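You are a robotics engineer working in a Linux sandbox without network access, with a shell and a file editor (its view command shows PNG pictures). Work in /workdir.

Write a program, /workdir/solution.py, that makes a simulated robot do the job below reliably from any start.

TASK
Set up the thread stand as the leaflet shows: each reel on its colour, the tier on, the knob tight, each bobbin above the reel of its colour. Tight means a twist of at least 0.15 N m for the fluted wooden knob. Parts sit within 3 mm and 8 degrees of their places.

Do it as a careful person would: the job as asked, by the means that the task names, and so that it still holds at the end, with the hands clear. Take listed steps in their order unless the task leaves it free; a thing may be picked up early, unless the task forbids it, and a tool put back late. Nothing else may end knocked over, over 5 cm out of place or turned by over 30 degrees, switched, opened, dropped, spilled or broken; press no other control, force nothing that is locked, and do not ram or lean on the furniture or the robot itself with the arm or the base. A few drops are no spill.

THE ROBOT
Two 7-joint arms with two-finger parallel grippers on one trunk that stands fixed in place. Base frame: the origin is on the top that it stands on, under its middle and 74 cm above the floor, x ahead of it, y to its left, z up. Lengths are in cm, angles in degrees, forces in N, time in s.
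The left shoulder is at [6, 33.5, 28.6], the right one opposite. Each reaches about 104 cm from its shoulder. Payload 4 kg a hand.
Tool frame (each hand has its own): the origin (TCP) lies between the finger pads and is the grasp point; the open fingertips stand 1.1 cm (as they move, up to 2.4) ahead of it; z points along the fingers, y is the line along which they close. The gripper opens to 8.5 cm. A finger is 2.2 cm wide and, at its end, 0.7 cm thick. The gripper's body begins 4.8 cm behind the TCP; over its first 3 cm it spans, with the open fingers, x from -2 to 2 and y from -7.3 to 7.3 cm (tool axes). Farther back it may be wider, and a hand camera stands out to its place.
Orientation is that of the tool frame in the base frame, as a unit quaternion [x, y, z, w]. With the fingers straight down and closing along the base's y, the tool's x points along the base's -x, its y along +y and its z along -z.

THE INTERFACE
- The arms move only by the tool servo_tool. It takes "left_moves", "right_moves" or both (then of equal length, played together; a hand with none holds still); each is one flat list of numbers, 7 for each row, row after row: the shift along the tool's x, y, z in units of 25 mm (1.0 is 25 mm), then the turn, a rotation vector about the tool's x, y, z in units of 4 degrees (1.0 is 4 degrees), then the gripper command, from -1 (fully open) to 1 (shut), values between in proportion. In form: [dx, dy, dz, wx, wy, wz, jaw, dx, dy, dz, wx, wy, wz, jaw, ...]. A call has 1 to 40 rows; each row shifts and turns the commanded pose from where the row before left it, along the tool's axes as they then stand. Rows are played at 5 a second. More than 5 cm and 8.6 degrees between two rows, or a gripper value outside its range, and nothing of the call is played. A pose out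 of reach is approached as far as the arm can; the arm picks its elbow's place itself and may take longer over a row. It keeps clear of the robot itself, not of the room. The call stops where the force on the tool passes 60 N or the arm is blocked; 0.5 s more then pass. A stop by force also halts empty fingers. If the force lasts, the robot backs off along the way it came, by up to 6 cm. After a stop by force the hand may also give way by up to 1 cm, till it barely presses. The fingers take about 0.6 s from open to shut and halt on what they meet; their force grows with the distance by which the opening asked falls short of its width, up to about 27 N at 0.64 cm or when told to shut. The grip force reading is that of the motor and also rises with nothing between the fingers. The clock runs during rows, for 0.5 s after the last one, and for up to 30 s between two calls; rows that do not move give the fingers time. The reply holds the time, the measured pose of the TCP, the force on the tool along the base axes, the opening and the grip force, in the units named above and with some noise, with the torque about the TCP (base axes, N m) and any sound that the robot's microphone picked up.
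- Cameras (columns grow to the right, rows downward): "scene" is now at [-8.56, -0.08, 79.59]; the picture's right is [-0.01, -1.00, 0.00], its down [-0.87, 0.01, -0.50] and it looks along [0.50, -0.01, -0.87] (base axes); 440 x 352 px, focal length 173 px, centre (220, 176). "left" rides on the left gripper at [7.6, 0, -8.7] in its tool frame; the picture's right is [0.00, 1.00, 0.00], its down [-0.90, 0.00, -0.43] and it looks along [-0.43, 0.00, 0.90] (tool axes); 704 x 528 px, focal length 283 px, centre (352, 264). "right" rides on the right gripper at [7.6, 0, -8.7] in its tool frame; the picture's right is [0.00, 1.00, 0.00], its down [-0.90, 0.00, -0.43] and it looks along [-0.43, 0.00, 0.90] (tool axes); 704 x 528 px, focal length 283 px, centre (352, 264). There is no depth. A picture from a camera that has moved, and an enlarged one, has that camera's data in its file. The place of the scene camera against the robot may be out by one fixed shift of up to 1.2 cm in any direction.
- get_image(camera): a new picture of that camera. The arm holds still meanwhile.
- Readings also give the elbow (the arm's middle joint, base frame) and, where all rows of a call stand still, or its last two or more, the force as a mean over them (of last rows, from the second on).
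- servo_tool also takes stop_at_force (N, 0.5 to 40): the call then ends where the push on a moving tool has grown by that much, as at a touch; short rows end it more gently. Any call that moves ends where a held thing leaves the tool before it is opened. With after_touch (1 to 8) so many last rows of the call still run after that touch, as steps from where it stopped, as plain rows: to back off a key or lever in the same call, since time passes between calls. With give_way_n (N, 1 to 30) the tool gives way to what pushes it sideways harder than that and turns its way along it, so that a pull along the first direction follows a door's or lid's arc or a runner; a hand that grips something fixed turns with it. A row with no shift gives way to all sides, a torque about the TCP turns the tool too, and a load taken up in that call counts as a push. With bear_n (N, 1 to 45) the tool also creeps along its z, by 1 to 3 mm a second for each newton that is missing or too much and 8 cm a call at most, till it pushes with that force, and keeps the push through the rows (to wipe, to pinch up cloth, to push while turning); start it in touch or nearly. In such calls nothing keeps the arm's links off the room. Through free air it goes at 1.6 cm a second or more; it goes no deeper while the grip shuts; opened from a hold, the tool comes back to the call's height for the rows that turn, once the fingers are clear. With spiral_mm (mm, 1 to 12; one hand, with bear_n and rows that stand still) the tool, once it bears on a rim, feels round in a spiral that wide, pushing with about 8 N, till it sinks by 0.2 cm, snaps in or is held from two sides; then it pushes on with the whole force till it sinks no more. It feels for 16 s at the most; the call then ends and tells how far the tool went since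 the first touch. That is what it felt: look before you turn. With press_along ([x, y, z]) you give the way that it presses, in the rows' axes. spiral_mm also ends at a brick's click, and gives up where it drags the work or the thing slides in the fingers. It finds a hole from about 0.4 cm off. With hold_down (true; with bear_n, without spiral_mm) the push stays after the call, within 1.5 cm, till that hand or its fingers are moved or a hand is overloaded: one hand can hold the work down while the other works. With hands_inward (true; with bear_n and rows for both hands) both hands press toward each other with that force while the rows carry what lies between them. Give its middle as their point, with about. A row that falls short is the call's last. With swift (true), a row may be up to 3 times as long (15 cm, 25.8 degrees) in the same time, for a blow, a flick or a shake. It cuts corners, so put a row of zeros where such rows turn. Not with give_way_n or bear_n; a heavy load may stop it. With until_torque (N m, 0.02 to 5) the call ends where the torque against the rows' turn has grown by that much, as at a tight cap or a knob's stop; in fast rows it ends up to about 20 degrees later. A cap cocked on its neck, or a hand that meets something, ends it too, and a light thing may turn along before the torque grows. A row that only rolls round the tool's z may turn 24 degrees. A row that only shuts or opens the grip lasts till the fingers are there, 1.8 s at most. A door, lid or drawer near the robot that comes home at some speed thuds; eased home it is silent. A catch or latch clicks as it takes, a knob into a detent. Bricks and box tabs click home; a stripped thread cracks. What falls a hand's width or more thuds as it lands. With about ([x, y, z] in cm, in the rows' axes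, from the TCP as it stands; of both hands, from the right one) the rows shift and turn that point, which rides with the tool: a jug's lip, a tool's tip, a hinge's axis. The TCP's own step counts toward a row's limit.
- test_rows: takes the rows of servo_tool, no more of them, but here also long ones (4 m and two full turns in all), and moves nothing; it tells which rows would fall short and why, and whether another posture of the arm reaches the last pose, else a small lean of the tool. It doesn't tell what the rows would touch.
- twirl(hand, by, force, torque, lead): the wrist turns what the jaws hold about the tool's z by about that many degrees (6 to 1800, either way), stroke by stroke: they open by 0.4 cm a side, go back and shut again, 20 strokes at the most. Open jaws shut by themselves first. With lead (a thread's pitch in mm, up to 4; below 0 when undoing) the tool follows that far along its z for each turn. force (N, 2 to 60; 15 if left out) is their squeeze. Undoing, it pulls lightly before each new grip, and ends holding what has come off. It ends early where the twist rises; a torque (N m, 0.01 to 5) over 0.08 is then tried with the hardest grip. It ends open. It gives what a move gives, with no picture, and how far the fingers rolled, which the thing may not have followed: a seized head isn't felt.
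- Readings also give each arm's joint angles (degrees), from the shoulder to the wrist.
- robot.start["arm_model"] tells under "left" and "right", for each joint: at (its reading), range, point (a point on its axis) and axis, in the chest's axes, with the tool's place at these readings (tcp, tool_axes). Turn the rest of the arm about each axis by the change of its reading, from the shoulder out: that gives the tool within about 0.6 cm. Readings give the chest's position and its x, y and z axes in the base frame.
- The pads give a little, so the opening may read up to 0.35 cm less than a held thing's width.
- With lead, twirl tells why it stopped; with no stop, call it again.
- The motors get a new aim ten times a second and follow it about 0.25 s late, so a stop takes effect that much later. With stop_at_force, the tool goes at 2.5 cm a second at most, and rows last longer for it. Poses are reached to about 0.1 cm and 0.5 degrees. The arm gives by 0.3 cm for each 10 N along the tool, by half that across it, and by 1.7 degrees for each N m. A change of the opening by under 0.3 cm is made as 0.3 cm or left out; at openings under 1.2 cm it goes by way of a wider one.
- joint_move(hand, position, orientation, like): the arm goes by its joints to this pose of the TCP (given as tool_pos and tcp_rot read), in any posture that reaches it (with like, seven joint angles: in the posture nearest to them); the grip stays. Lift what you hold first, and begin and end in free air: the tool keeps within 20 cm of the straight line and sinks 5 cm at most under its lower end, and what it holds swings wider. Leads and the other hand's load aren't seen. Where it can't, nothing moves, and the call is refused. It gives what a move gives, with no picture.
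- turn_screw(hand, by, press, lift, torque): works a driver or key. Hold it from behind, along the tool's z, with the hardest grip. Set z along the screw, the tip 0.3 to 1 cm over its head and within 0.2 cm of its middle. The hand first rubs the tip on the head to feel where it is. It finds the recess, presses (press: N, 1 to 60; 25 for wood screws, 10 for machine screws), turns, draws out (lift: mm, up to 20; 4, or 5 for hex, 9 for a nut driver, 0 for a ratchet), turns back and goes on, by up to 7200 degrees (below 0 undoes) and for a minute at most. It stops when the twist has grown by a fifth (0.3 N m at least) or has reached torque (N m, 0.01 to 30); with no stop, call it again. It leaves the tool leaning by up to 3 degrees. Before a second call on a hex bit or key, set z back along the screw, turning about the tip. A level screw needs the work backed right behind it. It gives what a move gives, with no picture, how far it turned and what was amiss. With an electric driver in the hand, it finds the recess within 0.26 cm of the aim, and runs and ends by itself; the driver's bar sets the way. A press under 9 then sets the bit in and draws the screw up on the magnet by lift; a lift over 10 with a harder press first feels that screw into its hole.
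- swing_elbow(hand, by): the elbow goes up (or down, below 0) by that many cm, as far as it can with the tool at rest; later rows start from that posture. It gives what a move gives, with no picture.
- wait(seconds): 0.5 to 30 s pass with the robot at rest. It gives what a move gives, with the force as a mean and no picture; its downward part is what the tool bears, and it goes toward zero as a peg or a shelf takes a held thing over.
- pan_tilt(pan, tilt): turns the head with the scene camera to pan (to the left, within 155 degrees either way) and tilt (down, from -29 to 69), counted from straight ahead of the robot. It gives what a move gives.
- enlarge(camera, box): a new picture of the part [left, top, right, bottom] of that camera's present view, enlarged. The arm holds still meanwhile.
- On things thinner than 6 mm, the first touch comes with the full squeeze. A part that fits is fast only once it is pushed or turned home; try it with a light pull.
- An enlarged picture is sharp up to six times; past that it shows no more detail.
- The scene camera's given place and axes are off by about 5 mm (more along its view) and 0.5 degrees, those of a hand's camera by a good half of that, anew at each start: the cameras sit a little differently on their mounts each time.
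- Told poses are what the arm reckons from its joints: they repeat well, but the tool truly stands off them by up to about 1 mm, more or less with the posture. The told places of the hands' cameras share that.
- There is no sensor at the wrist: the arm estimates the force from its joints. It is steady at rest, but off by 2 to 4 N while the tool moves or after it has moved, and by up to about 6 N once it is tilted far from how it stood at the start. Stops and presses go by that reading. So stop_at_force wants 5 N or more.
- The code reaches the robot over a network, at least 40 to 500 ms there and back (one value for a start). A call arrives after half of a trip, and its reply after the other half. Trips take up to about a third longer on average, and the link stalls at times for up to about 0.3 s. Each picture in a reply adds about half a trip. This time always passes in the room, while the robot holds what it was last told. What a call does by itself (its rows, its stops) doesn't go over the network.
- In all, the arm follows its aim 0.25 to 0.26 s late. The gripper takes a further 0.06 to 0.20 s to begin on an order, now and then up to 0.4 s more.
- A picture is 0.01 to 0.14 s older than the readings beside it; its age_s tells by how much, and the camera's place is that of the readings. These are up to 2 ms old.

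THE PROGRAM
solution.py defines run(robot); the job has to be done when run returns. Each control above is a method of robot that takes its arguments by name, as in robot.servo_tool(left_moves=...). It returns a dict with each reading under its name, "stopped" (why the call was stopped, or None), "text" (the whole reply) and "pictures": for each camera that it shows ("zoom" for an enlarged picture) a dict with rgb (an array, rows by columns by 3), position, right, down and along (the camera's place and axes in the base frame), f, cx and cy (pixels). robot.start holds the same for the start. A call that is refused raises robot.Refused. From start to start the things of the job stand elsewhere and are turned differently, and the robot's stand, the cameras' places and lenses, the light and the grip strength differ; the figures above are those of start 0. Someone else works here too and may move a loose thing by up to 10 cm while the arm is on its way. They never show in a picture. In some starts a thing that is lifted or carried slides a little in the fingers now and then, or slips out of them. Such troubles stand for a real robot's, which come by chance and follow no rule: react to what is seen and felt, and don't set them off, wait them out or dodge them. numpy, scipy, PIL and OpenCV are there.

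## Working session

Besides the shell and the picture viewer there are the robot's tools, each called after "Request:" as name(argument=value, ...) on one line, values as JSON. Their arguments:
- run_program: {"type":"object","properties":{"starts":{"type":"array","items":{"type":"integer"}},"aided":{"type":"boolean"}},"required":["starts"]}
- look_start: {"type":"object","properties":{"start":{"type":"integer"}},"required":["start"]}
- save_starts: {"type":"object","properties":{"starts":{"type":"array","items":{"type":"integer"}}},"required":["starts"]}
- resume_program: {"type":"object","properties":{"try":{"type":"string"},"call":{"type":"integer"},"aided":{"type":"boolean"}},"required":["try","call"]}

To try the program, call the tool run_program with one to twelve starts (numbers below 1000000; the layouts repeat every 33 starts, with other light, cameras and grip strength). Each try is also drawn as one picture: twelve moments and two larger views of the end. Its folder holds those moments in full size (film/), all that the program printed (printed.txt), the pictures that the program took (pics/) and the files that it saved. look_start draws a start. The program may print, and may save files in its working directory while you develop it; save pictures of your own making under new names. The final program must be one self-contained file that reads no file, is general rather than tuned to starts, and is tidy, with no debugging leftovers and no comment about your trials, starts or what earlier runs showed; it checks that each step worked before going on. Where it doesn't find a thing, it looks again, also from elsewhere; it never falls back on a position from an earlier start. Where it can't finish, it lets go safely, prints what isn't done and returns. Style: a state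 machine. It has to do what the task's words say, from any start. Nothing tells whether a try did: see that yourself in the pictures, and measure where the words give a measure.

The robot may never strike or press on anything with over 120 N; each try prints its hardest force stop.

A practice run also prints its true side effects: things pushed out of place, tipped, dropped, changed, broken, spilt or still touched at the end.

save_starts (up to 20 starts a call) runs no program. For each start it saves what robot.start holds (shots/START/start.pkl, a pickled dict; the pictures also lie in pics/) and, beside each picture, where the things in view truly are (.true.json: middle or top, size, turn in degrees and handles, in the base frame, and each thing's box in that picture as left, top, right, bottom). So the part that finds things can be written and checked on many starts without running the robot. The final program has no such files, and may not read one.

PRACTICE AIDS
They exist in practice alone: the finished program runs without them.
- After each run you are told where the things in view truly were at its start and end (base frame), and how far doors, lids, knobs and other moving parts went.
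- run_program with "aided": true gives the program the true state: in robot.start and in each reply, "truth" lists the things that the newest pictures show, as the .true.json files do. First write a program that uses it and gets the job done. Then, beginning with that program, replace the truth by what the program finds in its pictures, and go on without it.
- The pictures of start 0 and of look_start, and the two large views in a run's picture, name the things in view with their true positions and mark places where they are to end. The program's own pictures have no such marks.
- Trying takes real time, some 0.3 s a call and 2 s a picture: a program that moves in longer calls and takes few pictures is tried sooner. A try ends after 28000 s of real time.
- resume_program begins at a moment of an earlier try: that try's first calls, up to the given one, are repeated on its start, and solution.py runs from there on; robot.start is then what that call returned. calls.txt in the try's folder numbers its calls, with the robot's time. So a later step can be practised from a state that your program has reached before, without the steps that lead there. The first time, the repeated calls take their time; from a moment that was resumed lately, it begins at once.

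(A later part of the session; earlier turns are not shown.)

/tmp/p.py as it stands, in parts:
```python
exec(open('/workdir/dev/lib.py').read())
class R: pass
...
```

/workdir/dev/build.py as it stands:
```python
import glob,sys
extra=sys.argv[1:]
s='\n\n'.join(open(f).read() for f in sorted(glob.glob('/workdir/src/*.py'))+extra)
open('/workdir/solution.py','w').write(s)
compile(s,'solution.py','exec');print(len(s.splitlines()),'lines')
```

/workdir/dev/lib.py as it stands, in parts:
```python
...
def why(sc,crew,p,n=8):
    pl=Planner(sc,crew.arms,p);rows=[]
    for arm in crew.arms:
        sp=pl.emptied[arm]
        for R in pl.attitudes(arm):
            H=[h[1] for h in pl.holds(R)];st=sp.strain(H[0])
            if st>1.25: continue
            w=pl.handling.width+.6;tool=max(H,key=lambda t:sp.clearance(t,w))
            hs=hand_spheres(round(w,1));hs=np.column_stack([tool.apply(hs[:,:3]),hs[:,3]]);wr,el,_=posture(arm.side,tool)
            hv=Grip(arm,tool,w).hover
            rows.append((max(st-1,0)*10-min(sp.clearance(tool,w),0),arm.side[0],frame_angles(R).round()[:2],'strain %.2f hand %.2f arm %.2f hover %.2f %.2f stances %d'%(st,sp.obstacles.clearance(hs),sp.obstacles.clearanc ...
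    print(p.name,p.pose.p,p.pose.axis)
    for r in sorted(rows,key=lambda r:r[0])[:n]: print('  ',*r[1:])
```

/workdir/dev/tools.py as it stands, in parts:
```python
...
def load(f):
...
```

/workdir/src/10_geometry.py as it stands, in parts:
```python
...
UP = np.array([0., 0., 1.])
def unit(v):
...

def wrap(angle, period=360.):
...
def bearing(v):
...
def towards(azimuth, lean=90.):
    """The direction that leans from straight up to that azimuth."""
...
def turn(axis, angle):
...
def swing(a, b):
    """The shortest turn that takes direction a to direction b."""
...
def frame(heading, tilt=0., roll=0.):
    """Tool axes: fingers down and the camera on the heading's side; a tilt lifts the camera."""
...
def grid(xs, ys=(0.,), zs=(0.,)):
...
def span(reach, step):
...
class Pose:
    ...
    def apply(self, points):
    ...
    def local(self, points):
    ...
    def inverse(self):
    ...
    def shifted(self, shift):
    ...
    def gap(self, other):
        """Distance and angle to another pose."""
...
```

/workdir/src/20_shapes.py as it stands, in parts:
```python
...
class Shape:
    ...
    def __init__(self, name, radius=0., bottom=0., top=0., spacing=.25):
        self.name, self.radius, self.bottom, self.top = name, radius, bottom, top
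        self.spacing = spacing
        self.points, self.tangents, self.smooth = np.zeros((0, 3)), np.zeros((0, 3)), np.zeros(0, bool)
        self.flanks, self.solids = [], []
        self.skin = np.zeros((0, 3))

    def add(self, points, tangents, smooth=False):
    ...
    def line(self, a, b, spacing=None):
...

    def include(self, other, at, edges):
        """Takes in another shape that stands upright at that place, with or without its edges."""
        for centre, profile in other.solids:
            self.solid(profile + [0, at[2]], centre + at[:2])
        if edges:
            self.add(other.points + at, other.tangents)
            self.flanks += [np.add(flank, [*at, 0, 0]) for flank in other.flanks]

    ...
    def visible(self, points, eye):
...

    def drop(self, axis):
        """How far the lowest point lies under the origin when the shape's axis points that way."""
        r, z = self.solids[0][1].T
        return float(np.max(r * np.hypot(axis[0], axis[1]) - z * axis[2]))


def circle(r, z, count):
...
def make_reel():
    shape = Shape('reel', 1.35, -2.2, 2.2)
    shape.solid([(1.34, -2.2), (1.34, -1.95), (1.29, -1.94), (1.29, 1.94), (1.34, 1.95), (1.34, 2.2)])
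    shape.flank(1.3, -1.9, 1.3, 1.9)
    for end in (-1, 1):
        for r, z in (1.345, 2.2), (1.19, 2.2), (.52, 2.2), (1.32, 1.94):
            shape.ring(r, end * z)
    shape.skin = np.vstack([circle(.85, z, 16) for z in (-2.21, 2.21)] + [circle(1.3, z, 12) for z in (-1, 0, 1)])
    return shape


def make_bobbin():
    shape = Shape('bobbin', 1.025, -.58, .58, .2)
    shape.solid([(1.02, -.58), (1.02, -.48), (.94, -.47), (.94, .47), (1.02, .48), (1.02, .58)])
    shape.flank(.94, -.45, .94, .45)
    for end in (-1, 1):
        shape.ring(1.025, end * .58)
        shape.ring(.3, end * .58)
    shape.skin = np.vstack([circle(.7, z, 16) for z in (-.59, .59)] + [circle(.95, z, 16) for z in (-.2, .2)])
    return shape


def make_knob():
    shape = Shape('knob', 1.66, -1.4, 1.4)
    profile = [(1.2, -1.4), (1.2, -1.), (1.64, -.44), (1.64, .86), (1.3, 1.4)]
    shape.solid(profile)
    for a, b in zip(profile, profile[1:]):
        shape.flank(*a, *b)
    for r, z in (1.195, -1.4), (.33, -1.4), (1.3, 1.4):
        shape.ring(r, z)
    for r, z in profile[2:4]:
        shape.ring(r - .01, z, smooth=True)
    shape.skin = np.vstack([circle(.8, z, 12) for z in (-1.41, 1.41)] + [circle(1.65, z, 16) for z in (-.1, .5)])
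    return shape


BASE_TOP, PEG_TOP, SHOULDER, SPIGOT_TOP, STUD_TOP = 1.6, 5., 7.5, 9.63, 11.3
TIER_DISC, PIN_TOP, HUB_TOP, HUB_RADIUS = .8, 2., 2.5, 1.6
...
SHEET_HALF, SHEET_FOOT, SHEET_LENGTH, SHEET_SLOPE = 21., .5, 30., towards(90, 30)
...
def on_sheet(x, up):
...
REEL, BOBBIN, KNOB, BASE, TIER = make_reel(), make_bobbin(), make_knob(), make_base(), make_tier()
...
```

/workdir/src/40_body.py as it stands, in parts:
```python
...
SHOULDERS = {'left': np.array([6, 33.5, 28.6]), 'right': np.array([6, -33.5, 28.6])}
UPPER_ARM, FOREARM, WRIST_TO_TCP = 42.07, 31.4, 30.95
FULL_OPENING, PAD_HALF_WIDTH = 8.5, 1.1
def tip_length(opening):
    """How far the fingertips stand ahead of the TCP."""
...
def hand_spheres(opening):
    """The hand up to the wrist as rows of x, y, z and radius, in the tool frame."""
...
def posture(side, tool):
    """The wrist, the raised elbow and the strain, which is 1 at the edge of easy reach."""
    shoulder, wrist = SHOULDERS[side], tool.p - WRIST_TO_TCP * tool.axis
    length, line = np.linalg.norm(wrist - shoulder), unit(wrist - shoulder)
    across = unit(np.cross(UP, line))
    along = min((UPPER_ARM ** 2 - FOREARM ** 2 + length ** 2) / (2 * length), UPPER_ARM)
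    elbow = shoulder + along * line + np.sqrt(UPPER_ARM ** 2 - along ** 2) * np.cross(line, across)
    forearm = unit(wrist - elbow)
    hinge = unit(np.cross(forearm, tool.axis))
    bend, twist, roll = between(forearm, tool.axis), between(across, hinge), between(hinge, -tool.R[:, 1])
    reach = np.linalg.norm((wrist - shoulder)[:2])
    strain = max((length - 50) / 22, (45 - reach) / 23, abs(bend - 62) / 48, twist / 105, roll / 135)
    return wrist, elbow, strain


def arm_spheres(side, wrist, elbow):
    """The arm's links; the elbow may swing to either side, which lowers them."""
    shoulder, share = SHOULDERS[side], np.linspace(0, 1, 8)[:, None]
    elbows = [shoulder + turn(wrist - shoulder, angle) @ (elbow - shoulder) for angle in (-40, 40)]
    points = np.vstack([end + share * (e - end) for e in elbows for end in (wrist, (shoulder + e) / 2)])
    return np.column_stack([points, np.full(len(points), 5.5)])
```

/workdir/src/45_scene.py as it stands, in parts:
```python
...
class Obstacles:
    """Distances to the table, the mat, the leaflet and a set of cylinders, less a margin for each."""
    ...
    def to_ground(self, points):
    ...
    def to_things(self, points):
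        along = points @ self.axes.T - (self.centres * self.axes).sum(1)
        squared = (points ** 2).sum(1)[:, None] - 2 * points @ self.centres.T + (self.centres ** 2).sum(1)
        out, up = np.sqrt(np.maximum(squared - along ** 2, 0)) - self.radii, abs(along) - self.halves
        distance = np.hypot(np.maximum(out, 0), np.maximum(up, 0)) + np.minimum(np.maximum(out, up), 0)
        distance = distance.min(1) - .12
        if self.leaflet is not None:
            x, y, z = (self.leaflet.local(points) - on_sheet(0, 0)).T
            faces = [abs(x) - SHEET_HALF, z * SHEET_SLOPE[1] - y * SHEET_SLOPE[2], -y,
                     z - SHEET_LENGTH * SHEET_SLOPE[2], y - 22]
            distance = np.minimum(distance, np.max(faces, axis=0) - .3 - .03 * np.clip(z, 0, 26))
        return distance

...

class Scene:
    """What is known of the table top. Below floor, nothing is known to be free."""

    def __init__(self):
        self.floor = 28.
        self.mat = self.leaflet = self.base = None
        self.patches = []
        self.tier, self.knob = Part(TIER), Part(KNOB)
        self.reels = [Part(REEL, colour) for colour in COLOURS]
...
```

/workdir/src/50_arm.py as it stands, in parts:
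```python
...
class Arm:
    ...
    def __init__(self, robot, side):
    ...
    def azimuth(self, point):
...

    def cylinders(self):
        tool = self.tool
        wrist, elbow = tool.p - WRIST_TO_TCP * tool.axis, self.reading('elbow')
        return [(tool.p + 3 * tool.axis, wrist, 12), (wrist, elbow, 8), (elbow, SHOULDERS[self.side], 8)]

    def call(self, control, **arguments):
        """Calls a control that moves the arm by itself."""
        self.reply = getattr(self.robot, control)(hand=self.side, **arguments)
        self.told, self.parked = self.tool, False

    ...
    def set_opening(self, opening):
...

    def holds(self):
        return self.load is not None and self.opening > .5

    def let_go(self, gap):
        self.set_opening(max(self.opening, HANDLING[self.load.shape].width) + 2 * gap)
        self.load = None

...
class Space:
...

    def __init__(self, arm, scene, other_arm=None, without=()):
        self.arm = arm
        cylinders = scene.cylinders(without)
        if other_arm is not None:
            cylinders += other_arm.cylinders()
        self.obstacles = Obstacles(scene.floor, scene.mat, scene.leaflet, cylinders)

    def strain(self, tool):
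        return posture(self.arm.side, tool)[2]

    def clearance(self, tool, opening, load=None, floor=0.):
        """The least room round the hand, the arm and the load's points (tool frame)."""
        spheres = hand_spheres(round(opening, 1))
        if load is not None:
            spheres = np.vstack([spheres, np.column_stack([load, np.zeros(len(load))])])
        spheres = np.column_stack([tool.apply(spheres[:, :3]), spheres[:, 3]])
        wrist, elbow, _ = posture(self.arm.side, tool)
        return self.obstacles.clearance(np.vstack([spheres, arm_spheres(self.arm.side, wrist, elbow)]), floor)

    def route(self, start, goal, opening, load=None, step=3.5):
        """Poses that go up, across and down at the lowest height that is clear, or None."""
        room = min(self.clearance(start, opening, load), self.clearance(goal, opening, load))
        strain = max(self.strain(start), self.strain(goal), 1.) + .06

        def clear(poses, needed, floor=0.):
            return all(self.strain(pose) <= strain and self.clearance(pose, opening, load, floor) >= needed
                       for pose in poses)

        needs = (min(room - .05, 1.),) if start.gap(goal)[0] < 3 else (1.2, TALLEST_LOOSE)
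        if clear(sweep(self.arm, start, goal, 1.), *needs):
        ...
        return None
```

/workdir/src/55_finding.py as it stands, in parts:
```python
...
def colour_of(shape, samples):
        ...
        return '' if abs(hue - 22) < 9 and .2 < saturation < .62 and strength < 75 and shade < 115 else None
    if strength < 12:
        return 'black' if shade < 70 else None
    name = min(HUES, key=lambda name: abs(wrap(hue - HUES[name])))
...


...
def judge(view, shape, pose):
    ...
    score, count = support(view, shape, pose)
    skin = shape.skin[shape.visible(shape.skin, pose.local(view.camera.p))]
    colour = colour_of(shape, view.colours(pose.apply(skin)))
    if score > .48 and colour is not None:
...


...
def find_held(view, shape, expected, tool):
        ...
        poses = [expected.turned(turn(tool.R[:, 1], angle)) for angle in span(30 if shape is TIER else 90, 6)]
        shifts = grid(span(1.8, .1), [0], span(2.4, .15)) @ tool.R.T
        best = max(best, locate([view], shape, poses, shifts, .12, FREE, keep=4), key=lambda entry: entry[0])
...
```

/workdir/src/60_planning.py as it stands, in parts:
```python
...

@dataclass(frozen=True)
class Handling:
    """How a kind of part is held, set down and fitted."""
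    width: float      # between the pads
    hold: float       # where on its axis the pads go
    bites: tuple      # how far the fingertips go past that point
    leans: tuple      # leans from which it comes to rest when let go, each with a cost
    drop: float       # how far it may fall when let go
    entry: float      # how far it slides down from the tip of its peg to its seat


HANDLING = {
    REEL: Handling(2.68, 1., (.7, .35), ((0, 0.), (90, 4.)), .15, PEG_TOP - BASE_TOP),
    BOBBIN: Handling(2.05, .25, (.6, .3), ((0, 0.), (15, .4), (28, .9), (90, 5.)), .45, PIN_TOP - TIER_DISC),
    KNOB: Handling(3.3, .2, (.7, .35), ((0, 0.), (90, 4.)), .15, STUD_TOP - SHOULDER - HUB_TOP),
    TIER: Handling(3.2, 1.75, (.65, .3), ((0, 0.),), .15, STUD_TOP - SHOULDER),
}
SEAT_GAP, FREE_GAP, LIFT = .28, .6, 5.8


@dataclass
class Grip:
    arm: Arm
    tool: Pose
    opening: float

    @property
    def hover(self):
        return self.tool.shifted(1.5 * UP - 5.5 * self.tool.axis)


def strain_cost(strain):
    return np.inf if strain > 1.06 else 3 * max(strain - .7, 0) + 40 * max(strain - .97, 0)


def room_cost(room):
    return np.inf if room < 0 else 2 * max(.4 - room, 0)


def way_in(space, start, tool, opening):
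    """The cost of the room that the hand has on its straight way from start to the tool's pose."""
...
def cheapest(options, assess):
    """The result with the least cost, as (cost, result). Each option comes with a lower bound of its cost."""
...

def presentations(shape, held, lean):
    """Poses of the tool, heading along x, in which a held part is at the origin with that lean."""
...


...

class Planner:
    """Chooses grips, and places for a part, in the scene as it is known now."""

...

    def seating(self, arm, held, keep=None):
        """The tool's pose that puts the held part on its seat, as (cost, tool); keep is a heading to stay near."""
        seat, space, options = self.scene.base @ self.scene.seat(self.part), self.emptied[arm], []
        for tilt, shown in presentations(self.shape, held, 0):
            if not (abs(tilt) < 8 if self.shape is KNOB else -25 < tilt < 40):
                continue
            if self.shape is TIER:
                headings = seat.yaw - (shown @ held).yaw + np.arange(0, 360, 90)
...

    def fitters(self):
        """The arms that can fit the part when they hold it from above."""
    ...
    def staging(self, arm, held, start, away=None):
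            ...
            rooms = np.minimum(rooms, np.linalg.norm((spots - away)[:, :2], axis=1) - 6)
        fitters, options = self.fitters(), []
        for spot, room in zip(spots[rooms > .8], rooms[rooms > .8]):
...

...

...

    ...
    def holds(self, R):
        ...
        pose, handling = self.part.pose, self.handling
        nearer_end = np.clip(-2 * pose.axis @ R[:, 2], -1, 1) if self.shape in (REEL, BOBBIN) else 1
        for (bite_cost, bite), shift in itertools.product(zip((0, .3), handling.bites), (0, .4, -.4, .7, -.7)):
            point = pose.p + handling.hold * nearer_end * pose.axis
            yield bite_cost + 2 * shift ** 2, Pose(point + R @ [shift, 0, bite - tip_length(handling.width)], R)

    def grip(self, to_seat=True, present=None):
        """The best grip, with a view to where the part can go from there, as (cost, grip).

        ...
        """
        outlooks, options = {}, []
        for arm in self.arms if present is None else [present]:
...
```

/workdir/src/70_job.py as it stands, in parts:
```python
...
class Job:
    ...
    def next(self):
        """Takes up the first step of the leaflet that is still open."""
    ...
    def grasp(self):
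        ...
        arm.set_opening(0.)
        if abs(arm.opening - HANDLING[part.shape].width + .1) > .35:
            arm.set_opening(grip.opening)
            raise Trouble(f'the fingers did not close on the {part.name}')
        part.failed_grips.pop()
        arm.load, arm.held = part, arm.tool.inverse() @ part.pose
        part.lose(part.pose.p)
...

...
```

View /workdir/v/a.png

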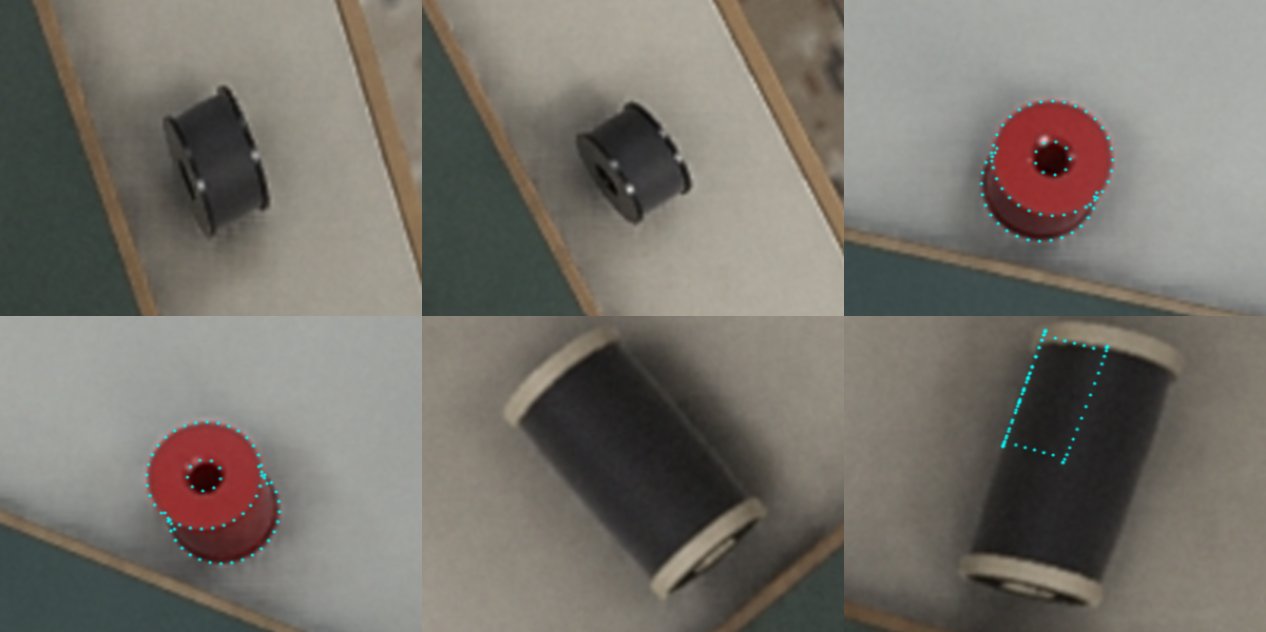

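```bash
cd /workdir && python - <<'E'
import re
def sub(f,a,b,cnt=1):
    s=open(f).read();assert a in s,(f,a);open(f,'w').write(s.replace(a,b,cnt))
def between(f,a,b,new):
    s=open(f).read();i=s.index(a);j=s.index(b,i) if b else len(s);open(f,'w').write(s[:i]+new+s[j:])
f='src/20_shapes.py'
sub(f,"        self.skin = np.zeros((0, 3))\n","        self.skin, self.normals = np.zeros((0, 3)), np.zeros((0, 3))\n")
sub(f,"    def include(",'''    def paint(self, end_radius, side_radius, heights):
        """Points at which the colour is read: a ring on each end, and rings round the side."""
        out = circle(1., 0., 20)
        self.skin = np.vstack([out * end_radius + z * UP for z in (self.bottom, self.top)]
                              + [out * side_radius + z * UP for z in heights])
        self.normals = np.vstack([np.tile(end * UP, (20, 1)) for end in (-1, 1)] + [out] * len(heights))

    def include(''')
sub(f,"    shape.skin = np.vstack([circle(.85, z, 16) for z in (-2.21, 2.21)] + [circle(1.3, z, 12) for z in (-1, 0, 1)])\n","    shape.paint(.85, 1.3, (-1.2, -.4, .4, 1.2))\n")
sub(f,"    shape.skin = np.vstack([circle(.7, z, 16) for z in (-.59, .59)] + [circle(.95, z, 16) for z in (-.2, .2)])\n","    shape.paint(.68, .94, (-.2, .2))\n")
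sub(f,"    shape.skin = np.vstack([circle(.8, z, 12) for z in (-1.41, 1.41)] + [circle(1.65, z, 16) for z in (-.1, .5)])\n","    shape.paint(.8, 1.64, (-.1, .5))\n")
sub(f,"    def drop(self, axis):",'''    def width(self, cosine):
        """How wide the shape is in a direction that has this cosine with its axis."""
        return self.drop(towards(0, np.degrees(np.arccos(np.clip(cosine, -1, 1))))) * 2

    def drop(self, axis):''') if 0 else None
f='src/55_finding.py'
sub(f,"    skin = shape.skin[shape.visible(shape.skin, pose.local(view.camera.p))]\n","    skin = shape.skin[(unit(pose.local(view.camera.p) - shape.skin) * shape.normals).sum(1) > .45]\n")
sub(f,"    if strength < 12:\n","    if np.median(abs(chroma)) < 11:\n")
f='src/45_scene.py'
between(f,"        distance = distance.min(1) - .12\n","class Scene",'''        return np.minimum(distance.min(1) - .12, self.to_leaflet(points))

    def to_leaflet(self, points):
        if self.leaflet is None:
            return points[:, 2] - self.floor
        x, y, z = (self.leaflet.local(points) - on_sheet(0, 0)).T
        faces = np.array([abs(x) - SHEET_HALF, z * SHEET_SLOPE[1] - y * SHEET_SLOPE[2], -y,
                          z - SHEET_LENGTH * SHEET_SLOPE[2], y - 22])
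        beside = np.hypot(np.maximum(faces[0], 0), np.maximum(faces[1:].max(0), 0)) + np.minimum(faces.max(0), 0)
        return beside - .3 - .03 * np.clip(z, 0, 26)

    def clearance(self, spheres, floor=0.):
        points = spheres[:, :3]
        distance = np.minimum(np.minimum(self.to_ground(points), points[:, 2] - floor), self.to_things(points))
        return float((distance - spheres[:, 3]).min())


''')
f='src/50_arm.py'
between(f,"        return self.obstacles.clearance(np.vstack([spheres, arm","    def route",'''        links = arm_points(self.arm.side, wrist, elbow)
        return min(self.obstacles.clearance(spheres, floor), self.obstacles.to_leaflet(links).min() - LINK_RADIUS)

''')
sub(f,"        self.set_opening(max(self.opening, HANDLING[self.load.shape].width) + 2 * gap)","        self.set_opening(max(self.opening, grip_width(self.load.shape, self.held.axis[1])) + 2 * gap)")
between(f,"    def cylinders(self):","    def call(","")
between(f,"    def __init__(self, arm, scene, other_arm","    def strain",'''    def __init__(self, arm, scene, without=()):
        self.arm = arm
        self.obstacles = Obstacles(scene.floor, scene.mat, scene.leaflet, scene.cylinders(without))

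''')
f='src/40_body.py'
sub(f,"UPPER_ARM, FOREARM, WRIST_TO_TCP = 42.07, 31.4, 30.95","UPPER_ARM, FOREARM, WRIST_TO_TCP, LINK_RADIUS = 42.07, 31.4, 30.95, 5.5")
between(f,"    hinge = unit(np.cross(forearm, tool.axis))","    return wrist",'''    hinge, bend = unit(np.cross(forearm, tool.axis)), between(forearm, tool.axis)
    if bend < 25 and hinge @ across < 0:
        hinge = -hinge
    twist, roll = between(across, hinge), between(hinge, -tool.R[:, 1])
    reach = np.linalg.norm((wrist - shoulder)[:2])
    strain = max((length - 50) / 22, (45 - reach) / 23, (bend - 62) / 48, (62 - bend) / 62, twist / 105, roll / 135)
''')
between(f,"def arm_spheres",None,'''def arm_points(side, wrist, elbow):
    """Points along the arm's links; the elbow may swing to either side, which lowers them."""
    shoulder, share = SHOULDERS[side], np.linspace(0, 1, 8)[:, None]
    elbows = [shoulder + turn(wrist - shoulder, angle) @ (elbow - shoulder) for angle in (-35, 35)]
    return np.vstack([end + share * (e - end) for e in elbows for end in (wrist, (shoulder + e) / 2)])
''')
f='src/60_planning.py'
between(f,"@dataclass(frozen=True)","def strain_cost",'''@dataclass(frozen=True)
class Handling:
    """How a kind of part is held, set down and fitted."""
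    width: float      # between the pads
    hold: float       # where on its axis the pads go
    bites: tuple      # how far the fingertips go past that point
    fall: float       # how far it may fall when it is let go
    entry: float      # how far it slides down from the tip of its peg to its seat


HANDLING = {
    REEL: Handling(2.68, 1., (.7, .35), .15, PEG_TOP - BASE_TOP),
    BOBBIN: Handling(2.05, .25, (.6, .3), .45, PIN_TOP - TIER_DISC),
    KNOB: Handling(3.3, .2, (.7, .35), .15, STUD_TOP - SHOULDER - HUB_TOP),
    TIER: Handling(3.2, 1.75, (.65, .3), .15, STUD_TOP - SHOULDER),
}
TWO_ENDED = REEL, BOBBIN
SEAT_GAP, FREE_GAP, LIFT = .28, .6, 5.8
LYING_COST = 4.


@dataclass
class Grip:
    arm: Arm
    tool: Pose
    opening: float

    @property
    def hover(self):
        return self.tool.shifted(1.5 * UP - 5.5 * self.tool.axis)


def grip_width(shape, skew):
    """How wide a part is between the pads; skew is the cosine between its axis and their closing line."""
    return HANDLING[shape].width * np.sqrt(max(1 - skew ** 2, 0)) + (shape.top - shape.bottom) * abs(skew)


def skew_cost(shape, skew):
    """The pads square a slight skew up. They may also take a part by its ends, and a bobbin anyhow."""
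    if abs(skew) < .35:
        return 6 * abs(skew)
    return 2.5 if shape is BOBBIN or abs(skew) > .97 else np.inf


def squared_up(held):
    """The pose that a part takes between the pads as they close."""
    if abs(held.axis[1]) > .35:
        return held
    return Pose(held.p * [1, 0, 1], swing(held.axis, held.axis * [1, 0, 1]) @ held.R)


def lean_cost(shape, lean):
    """The cost of letting a part go at that lean. A bobbin drops flat from a fair lean."""
    lean = min(lean, 180 - lean) if shape in TWO_ENDED else lean
    if shape is BOBBIN:
        return float(np.interp(lean, (0, 30, 45), (0, 1, LYING_COST + 1)))
    if lean < 4:
        return lean / 10
    return LYING_COST if abs(lean - 90) < 5 else 2 * LYING_COST if lean > 176 else np.inf


''')
between(f,"def presentations","class Planner",'''def upright_tilts(shape, held):
    """The tool's tilts that bring a held part's axis nearest to upright, each with that end's direction."""
    for end in (1, -1) if shape in TWO_ENDED else (1,):
        axis = end * held.axis
        yield wrap(180 - np.degrees(np.arctan2(axis[0], axis[2]))), axis


def stances(shape, held):
    """Ways to set a held part down on the origin, heading along x, as (cost, tool), the cheapest first."""
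    spheres, found = hand_spheres(round(grip_width(shape, held.axis[1]) + 2 * FREE_GAP, 1)), []
    for tilt in [tilt for tilt, _ in upright_tilts(shape, held) if -60 < tilt < 75] + [*np.arange(-60, 75, 7.5)]:
        R = frame(0, tilt)
        cost = lean_cost(shape, between(R @ held.axis, UP)) + (tilt / 50) ** 2
        if cost < np.inf:
            tool = Pose(shape.drop(R @ held.axis) * UP - R @ held.p, R)
            fall = max(.15 - (tool.apply(spheres[:, :3])[:, 2] - spheres[:, 3]).min(), 0)
            if fall <= HANDLING[shape].fall:
                found.append((cost + 2 * fall, tool.shifted(fall * UP)))
    return sorted(found, key=lambda stance: stance[0])


''')
between(f,"        for tilt, shown in presentations","            if self.shape is TIER:",'''        for tilt, axis in upright_tilts(self.shape, held):
            if abs(axis[1]) > .12 or not (abs(tilt) < 8 if self.shape is KNOB else -25 < tilt < 40):
                continue
            R = swing(frame(0, tilt) @ axis, UP) @ frame(0, tilt)
            shown = Pose(-R @ held.p, R)
''')
between(f,"        fitters, options = self.fitters(), []","    def holds(",'''        fitters, places = self.fitters(), []
        for spot, room in zip(spots[rooms > .8], rooms[rooms > .8]):
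            reach = min(strain_cost(posture(fitter.side, Pose(spot + 3 * UP, frame(fitter.azimuth(spot))))[2])
                        for fitter in fitters)
            cost = np.linalg.norm((spot - start)[:2]) / 25 + .5 * max(4.5 - room, 0) + min(2 * reach, 6)
            places.append((cost, spot, room))
        opening = grip_width(shape, held.axis[1]) + 2 * FREE_GAP

        def assess(spot, stance, lying):
            turned = []
            for offset in span(135, 15):
                tool = Pose(spot, turn(UP, arm.azimuth(spot) + offset)) @ stance
                across = abs(wrap(bearing(tool.R @ held.axis) - arm.azimuth(spot), 180))
                turned.append((strain_cost(space.strain(tool)) + tool.gap(arm.told)[1] / 300 + lying * across / 45, tool))
            return cheapest(turned, lambda tool: (way_in(space, tool.shifted(LIFT * UP), tool, opening), tool))

        options = [(cost + place + (cost >= LYING_COST) * .5 * max(8 - room, 0), spot, stance, cost >= LYING_COST)
                   for cost, stance in stances(shape, held)[:6]
                   for place, spot, room in sorted(places, key=lambda entry: entry[0])[:80:2]]
        return cheapest(options, assess)

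    def attitudes(self, arm):
        """Tool axes with a level closing line, each with the cost of the part's skew to that line."""
        pose = self.part.pose
        headings = [(arm.azimuth(pose.p) + offset, []) for offset in span(150, 15)]
        tilts = [0, -12, -25, 12, 25, 35, 45, 55, 62]
        if 4 < pose.lean < 176:
            headings += [(bearing(pose.axis) + side, []) for side in (90, 270)]
            headings += [(bearing(pose.axis) + side, [sign * wrap(pose.lean, 180), -52, -45, -38, -31, 30, 40, 50, 68])
                         for side, sign in ((0, -1), (180, 1))]
        for heading, further in headings:
            cost = skew_cost(self.shape, pose.axis @ towards(heading + 90))
            for tilt in tilts + further if cost < np.inf else []:
                if -55 < tilt < 70:
                    yield cost, frame(heading, tilt)

''')
sub(f,"if self.shape in (REEL, BOBBIN) else 1","if self.shape in TWO_ENDED else 1")
sub(f,"bite - tip_length(handling.width)], R)","bite - length], R)")
sub(f,"        for (bite_cost, bite), shift in","        length = tip_length(grip_width(self.shape, pose.axis @ R[:, 1]))\n        for (bite_cost, bite), shift in")
between(f,"        outlooks, options = {}, []",None,'''        pose, outlooks, options = self.part.pose, {}, []

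        def outlook(arm, held):
            key = arm, *np.round([*held.p, *held.axis], 1)
            if key not in outlooks:
                staged = 3 + min((cost for cost, _ in stances(self.shape, held)), default=np.inf)
                outlooks[key] = min(self.seating(arm, held)[0] if to_seat else np.inf, staged)
            return outlooks[key]

        def assess(arm, tool):
            space = (self.spaces if self.shape is TIER else self.emptied)[arm]
            width = grip_width(self.shape, pose.axis @ tool.R[:, 1])
            grips = [(cost, Grip(arm, tool, width + 2 * gap)) for cost, gap in ((0, FREE_GAP), (.6, .3))]
            return cheapest(grips, lambda grip: (way_in(space, grip.hover, tool, grip.opening), grip))

        def best_hold(arm, R):
            return cheapest([(cost + outlook(arm, squared_up(tool.inverse() @ pose)), arm, tool)
                             for cost, tool in self.holds(R)], assess)

        for arm in self.arms if present is None else [present]:
            for cost, R in self.attitudes(arm):
                cost += strain_cost(self.spaces[arm].strain(next(self.holds(R))[1])) + (between(R[:, 2], -UP) / 50) ** 2
                cost += .4 * arm.parked + Pose(R=R).gap(arm.told)[1] / (400 if present is None else 30)
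                cost += sum(2 for side, failed in self.part.failed_grips
                            if side == arm.side and Pose(R=R).gap(failed)[1] < 20)
                options.append((cost, arm, R))
        return cheapest(options, best_hold)
''')
f='src/55_finding.py'
sub(f,"        shifts = grid(span(1.8, .1)","""        if shape is not TIER:
            poses += [Pose(expected.p, tool.R @ swing(UP, turn([0, 1, 0], angle) @ towards(90, skew)))
                      for skew in (-70, -50, -30, 30, 50, 70, 90) for angle in range(0, 360, 20)]
        shifts = grid(span(1.8, .1)""")
f='src/70_job.py'
sub(f,"        if abs(arm.opening - HANDLING[part.shape].width + .1) > .35:\n","""        held = squared_up(arm.tool.inverse() @ part.pose)
        width = grip_width(part.shape, held.axis[1])
        if not (.8 if held.axis[1] else width - .45) < arm.opening < width + .25:
""")
sub(f,"arm.load, arm.held = part, arm.tool.inverse() @ part.pose","arm.load, arm.held = part, held")
sub(f,"if not (.8 if held.axis[1] else","if not (.8 if abs(held.axis[1]) > .1 else")
sub('dev/lib.py',"for R in pl.attitudes(arm):","for _,R in pl.attitudes(arm):")
sub('dev/lib.py',"sp.obstacles.clearance(arm_spheres(arm.side,wr,el))","sp.obstacles.to_leaflet(arm_points(arm.side,wr,el)).min()-5.5")
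E
cat > dev/ed.py <<'E'
def sub(f,a,b,cnt=1):
    f='/workdir/'+f;s=open(f).read();assert a in s,(f,a);open(f,'w').write(s.replace(a,b,cnt))
def cut(f,a,b,new):
    f='/workdir/'+f;s=open(f).read();i=s.index(a);j=s.index(b,i) if b else len(s);open(f,'w').write(s[:i]+new+s[j:])
E
python /tmp/p.py runs/012_start0 runs/013_start{16,18,22,27}
```

```text
0 True missing [] 11
   yellow reel 90 c7.1 [-46. -25.   0.] seat inf stage 6.7 [ 85. -22.   0.] t 2.4 0.2
   knob 90 c7.5 [-47. -12.   0.] seat inf stage 4.8 [47. -8.  0.] t 1.6 0.1
   black bobbin 90 c5.8 [44. 25.  0.] seat inf stage 2.2 [103. -38.   0.] t 3.3 1.1
   blue bobbin 0 c2.8 [26. 12.  0.] seat 1.1 stage 0.6 [42.  7.  0.] t 1.8 0.3
16 True missing [] 13
   green reel 90 c7.5 [ 3. -0.  0.] seat inf stage 6.7 [16. -0.  0.] t 2.5 0.1
   purple reel 90 c5.6 [ -1. -38.   0.] seat inf stage 3.4 [-65.  52.   0.] t 2.0 0.6
   yellow bobbin 90 c6.2 [-2. 25.  0.] seat inf stage 2.9 [ 43. -38.   0.] t 5.6 2.6
   orange bobbin 90 c6.3 [-7. 40.  0.] seat inf stage 2.2 [ 56. -22.   0.] t 4.4 3.1
18 True missing ['red bobbin'] 17
   black reel 90 c5.9 [  1. -25.   0.] seat inf stage 5.5 [  3. -22.   0.] t 2.4 0.4
   pink reel 90 c5.6 [-101.  -38.   -0.] seat inf stage 5.1 [109.  52.  -0.] t 1.6 0.3
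   purple reel 90 c5.7 [ 90. -38.   0.] seat inf stage 5.2 [109.  52.  -0.] t 2.0 0.3
   tier 0 c2.7 [14. 25.  0.] seat 1.2 stage 2.3 [-18.  25.   0.] t 1.0 0.1
   yellow bobbin 0 c3.1 [11. 12.  0.] seat 0.6 stage 1.2 [-29.   7.   0.] t 1.8 0.1
   blue bobbin 0 c9.9 [ 4. 55.  0.] seat inf stage 2.7 [-29.  30.   0.] t 0.2 0.2
22 True missing ['blue bobbin'] 15
   yellow reel 90 c6.6 [-36. -25.   0.] seat inf stage 6.8 [-55. -22.   0.] t 2.6 0.1
   black reel 90 c5.5 [-44. -38.   0.] seat inf stage 4.0 [28. 52.  0.] t 2.4 0.4
   purple reel 90 c5.6 [ 44. -31.   0.] seat inf stage 3.8 [-139.   59.    0.] t 1.6 0.5
27 True missing [] 14
   tier 0 c2.9 [12. 25.  0.] seat 1.1 stage 2.0 [-18.  25.   0.] t 0.8 0.0
   green bobbin 0 c4.0 [-1. 25.  0.] seat 1.8 stage 1.7 [-44.  15.   0.] t 1.2 0.2
   orange bobbin 42 c2.7 [-98. -38.   0.] seat 0.1 stage 0.7 [-44.   4.   0.] t 3.3 0.1
   red bobbin 0 c8.1 [-13.  55.   0.] seat inf stage 3.2 [-29.  30.   0.] t 0.3 0.3
   black bobbin 39 c6.5 [73. 35.  0.] seat inf stage 1.3 [-44.  -0.   0.] t 3.3 0.1
   pink bobbin 90 c5.9 [-91. -25.   0.] seat inf stage 3.4 [-29.  30.   0.] t 4.5 0.7
   blue bobbin 0 c5.4 [-1. 35.  0.] seat 2.8 stage 1.6 [-29.  22.   0.] t 0.7 0.1
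```

```bash
cd /workdir && python dev/build.py dev/log.py
```

```text
1937 lines
```

Request:
run_program(starts=[16])

```text
start 16: the program ran to its end; ended at 455 s after 277 calls; force stops 0; side effects: none; picture: runs/014_start16/film.png
truly, at the start (base frame, cm): thread stand base middle [49.2, 9.0, 6.8], turned 90.0 degrees; bobbin tier middle [43.2, 30.7, 2.4], turned -99.0 degrees; red cotton reel middle [51.7, -6.0, 3.3], turned 90.0 degrees; red wound bobbin middle [50.0, 41.0, 1.1], turned 33.0 degrees; orange cotton reel middle [56.8, -6.7, 3.3], turned 10.0 degrees; orange wound bobbin middle [67.4, 18.8, 1.0], turned -97.0 degrees; yellow cotton reel middle [64.5, -11.6, 3.3], turned -153.0 degrees; yellow wound bobbin middle [37.0, 11.4, 1.0], turned 88.0 degrees; green cotton reel middle [68.7, -15.3, 1.3], turned -87.0 degrees; green wound bobbin middle [62.3, 16.6, 1.7], turned -7.0 degrees; blue cotton reel middle [54.3, -16.5, 3.3], turned -67.0 degrees; blue wound bobbin middle [59.1, 43.1, 0.6], turned 82.0 degrees; purple cotton reel middle [36.1, -19.1, 1.3], turned -91.0 degrees; purple wound bobbin middle [63.8, -0.2, 1.7], turned -99.0 degrees; pink cotton reel middle [62.1, 6.3, 3.3], turned 116.0 degrees; pink wound bobbin middle [58.3, 20.6, 1.7], turned 60.0 degrees
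truly, at the end (base frame, cm): thread stand base middle [49.2, 9.0, 6.8], turned 90.0 degrees; bobbin tier middle [49.2, 9.0, 9.9], turned -90.0 degrees; red cotton reel middle [55.2, 9.0, 4.9], turned 51.0 degrees; red wound bobbin middle [50.0, 41.0, 1.1], turned 33.0 degrees; orange cotton reel middle [53.5, 13.3, 4.9], turned -11.0 degrees; yellow cotton reel middle [49.2, 15.0, 4.9], turned -65.0 degrees; yellow wound bobbin middle [37.0, 11.4, 1.0], turned 88.0 degrees; green cotton reel middle [45.0, 13.2, 4.9], turned -134.0 degrees; green wound bobbin middle [62.3, 16.6, 1.7], turned -7.0 degrees; blue cotton reel middle [43.3, 9.0, 4.9], turned -64.0 degrees; purple cotton reel middle [45.0, 4.8, 4.9], turned -87.0 degrees; purple wound bobbin middle [63.8, -0.2, 1.7], turned -99.0 degrees; pink cotton reel middle [49.3, 3.0, 4.9], turned 112.0 degrees; pink wound bobbin middle [58.3, 20.6, 1.7], turned 60.0 degrees; black cotton reel middle [53.5, 4.8, 4.9], turned 178.0 degrees; fluted wooden knob middle [49.2, 9.0, 13.1], turned -46.0 degrees
CARRY: the right arm did not arrive
fitted 10 tight False calls 277 setbacks 1
```

```bash
cd /workdir && cut -c1-230 runs/014_start16/log.txt | sed 's/  */ /g' | awk 'NR<75 || /tier/ {p=1} NR==75{p=0} /APPROACH tier/{q=1} (NR<75||q){print}'
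```

```text
#0 SURVEY 
 #2 joint_move: | F [-0.4, -0.6, 0.1] [0.1, -0.1, 0.0]
 #4 joint_move: | F [-0.4, -0.5, 0.1] [0.4, 0.6, -0.3]
 leaflet 0.75 [30.15 2.16 0. ] 85.8
 tier 0.74 [43.25 30.67 1.1 ] 80.8
#26 SWEEP 
 cpu 14.1
 found green reel [ 68.89 -15.43 1.34] lean 90 az 3; purple reel [ 36.27 -19.18 1.34] lean 90 az -2; yellow bobbin [37.07 11.28 1.02] lean 90 az 179; orange bobbin [67.43 18.76 1.02] lean 90 az -8; red bobbin [50.08 40.98 
#43 APPROACH green reel
 grip 7.55 right [ 3. -0. 0.] [-0. -0. 1.67] open 3.88 part [ 68.89 -15.43 1.34] lean 90 az 3
 grip 7.04 right [ 3. -0. 0.] [0. 0. 1.67] open 3.88 part [ 68.82 -15.38 1.34] lean 90 az -177
#46 GRASP green reel
 width 2.72
#51 CARRY green reel
 held 0.80 [0.04 0.06 1.66] [-1. 0.01 -0. ] w 2.72
 staging 6.55 (array([ 61.8 , -17.94, 4.1 ]), array([16., -0., 0.]))
#53 SET_DOWN green reel
 held 0.83 [0.01 0.06 1.67] [-1. 0. -0.] w 2.72
#58 APPROACH green reel
 grip 5.69 right [16. 35. 0.] [0.42 0. 2.25] open 3.88 part [ 61.85 -17.96 2.49] lean 90 az -164
 grip 5.75 right [16. 35. 0.] [0.42 0. 2.24] open 3.88 part [ 61.86 -17.93 2.44] lean 90 az 16
#60 GRASP green reel
 width 2.72
#64 CARRY green reel
 held 0.62 [0.39 0.04 2.13] [ 0.83 -0.01 0.56] w 2.72
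 staging 2.03 (array([ 62.28, -19.37, 4.98]), array([-74., -53., 0.]))
#66 SET_DOWN green reel
 held 0.68 [0.28 0.03 2.13] [ 0.83 -0.01 0.55] w 2.72
#71 APPROACH green reel
 grip 0.29 right [-74. -0. 0.] [ 0. -0. 2.67] open 3.88 part [ 61.89 -17.96 3.3 ] lean 0 az 0
 grip 0.09 right [-75. -0. 0.] [-0. -0. 2.67] open 3.88 part [ 62. -18.12 3.3 ] lean 0 az -90
#73 GRASP green reel
 width 2.72
#77 CARRY green reel
 held 0.78 [ 0.09 -0.03 2.51] [ 0. 0. -1.] w 2.72
#79 FIT green reel
 held 0.78 [ 0. -0.02 2.55] [ 0.02 0.01 -1. ] w 2.72
 stand 0.92 [49.25 8.94 1.24] 0.0
 insert True off [ 0.01 0.08 -0.02] [-44.8 1.1 -0.7]
#86 VERIFY green reel
 stand 0.90 [49.26 8.93 1.23] 0.1
 seated 0.88 green [ 0.05 -0.04 0. ]
#87 APPROACH yellow reel
 grip 0.28 right [-39. -0. 0.] [-0. -0. 2.67] open 3.88 part [ 64.48 -11.4 3.3 ] lean 0 az -90
 grip 0.26 right [-39. -0. 0.] [-0. -0. 2.67] open 3.88 part [ 64.49 -11.53 3.3 ] lean 0 az -90
#89 GRASP yellow reel
 width 2.64
#93 CARRY yellow reel
 held 0.77 [0.22 0.02 2.56] [-0. 0.01 -1. ] w 2.64
#95 FIT yellow reel
 held 0.67 [-0.09 0.04 2.85] [-0.03 0.02 -1. ] w 2.64
 stand 0.87 [49.31 8.97 1.19] 0.0
 #100 servo_tool: | F [-0.8, 0.0, 0.8] [-1.1, 0.8, -0.6]
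 #101 servo_tool: | F [-0.9, 0.1, 0.7] [-0.3, 0.3, 1.3]
 insert True off [-0.19 -0.18 -0.24] [45.2 -1.9 -1. ]
#103 VERIFY yellow reel
 stand 0.82 [49.31 8.97 1.22] -0.0
 seated 0.90 yellow [ 0.01 -0.06 0. ]
#104 APPROACH orange reel
 grip 0.34 right [43. -0. 0.] [ 0. -0. 2.67] open 3.88 part [56.93 -6.78 3.3 ] lean 0 az -90
 grip 0.33 right [43. -0. 0.] [ 0. -0. 2.67] open 3.88 part [56.85 -6.76 3.3 ] lean 0 az -90
#106 GRASP orange reel
 width 2.64
#111 CARRY orange reel
 held 0.80 [0.09 0.08 2.54] [-0. -0. -1.] w 2.64
#113 FIT orange reel
 held 0.71 [0.08 0.11 2.52] [-0. 0. -1.] w 2.64
 stand 0.90 [49.31 8.95 1.22] -0.1
 insert True off [ 0.05 -0.01 0.03] [22.5 -0.1 -0. ]
#121 VERIFY orange reel
 stand 0.81 [49.3 8.95 1.19] -0.1
 seated 0.94 orange [0.06 0.01 0. ]
#122 APPROACH red reel
 grip 0.19 right [16. -0. 0.] [ 0. -0. 2.67] open 3.88 part [51.8 -6.09 3.3 ] lean 0 az -90
#241 APPROACH tier
 grip 0.57 left [41. -0. 0.] [-0. -0. 3.43] open 4.40 part [43.25 30.67 1.1 ] lean 0 az 0
 tier 0.89 [43.17 30.67 1.1 ] 80.8
 grip 0.21 left [41. -0. 0.] [0.02 0. 3.43] open 4.40 part [43.18 30.67 1.06] lean 1 az -145
#244 GRASP tier
 width 3.16
#248 CARRY tier
 tier 0.81 [43.29 30.68 3.59] 80.9
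 held 0.81 [0.09 0.02 3.31] [-0. -0. -1.] w 3.16
#250 FIT tier
 tier 0.77 [44.78 3.6 13.72] 89.8
 held 0.77 [0.06 0.06 3.29] [ 0. -0. -1.] w 3.16
 stand 0.88 [49.24 9. 1.11] 0.1
 insert True off [ 0. -0.04 -0.03] [49.8 0.1 0.1]
#260 VERIFY tier
 stand 0.86 [49.26 8.98 1.04] -0.2
#261 APPROACH knob
 grip 0.10 left [13. -0. 0.] [ 0. -0. 1.82] open 4.50 part [41.76 -4.99 2.5 ] lean 0 az -90
 grip 0.01 left [13. -0. 0.] [ 0. -0. 1.82] open 4.50 part [41.71 -4.91 2.5 ] lean 0 az -90
#263 GRASP knob
 width 3.24
#267 CARRY knob
 held 0.76 [0.06 0.02 1.83] [-0.01 -0. -1. ] w 3.24
#269 FIT knob
 held 0.73 [-0.04 0.01 1.89] [ 0.01 0. -1. ] w 3.24
 stand 0.80 [49.22 9.03 1.04] -0.1
 #274 servo_tool: | F [-0.7, -0.3, 0.1] [0.7, 0.5, -0.5]
 insert True off [-0. 0.04 1.11] [11.3 0.8 -0.1]
#276 VERIFY knob
 stand 0.80 [49.24 9.03 0.97] -0.2
#277 TIGHTEN knob
```

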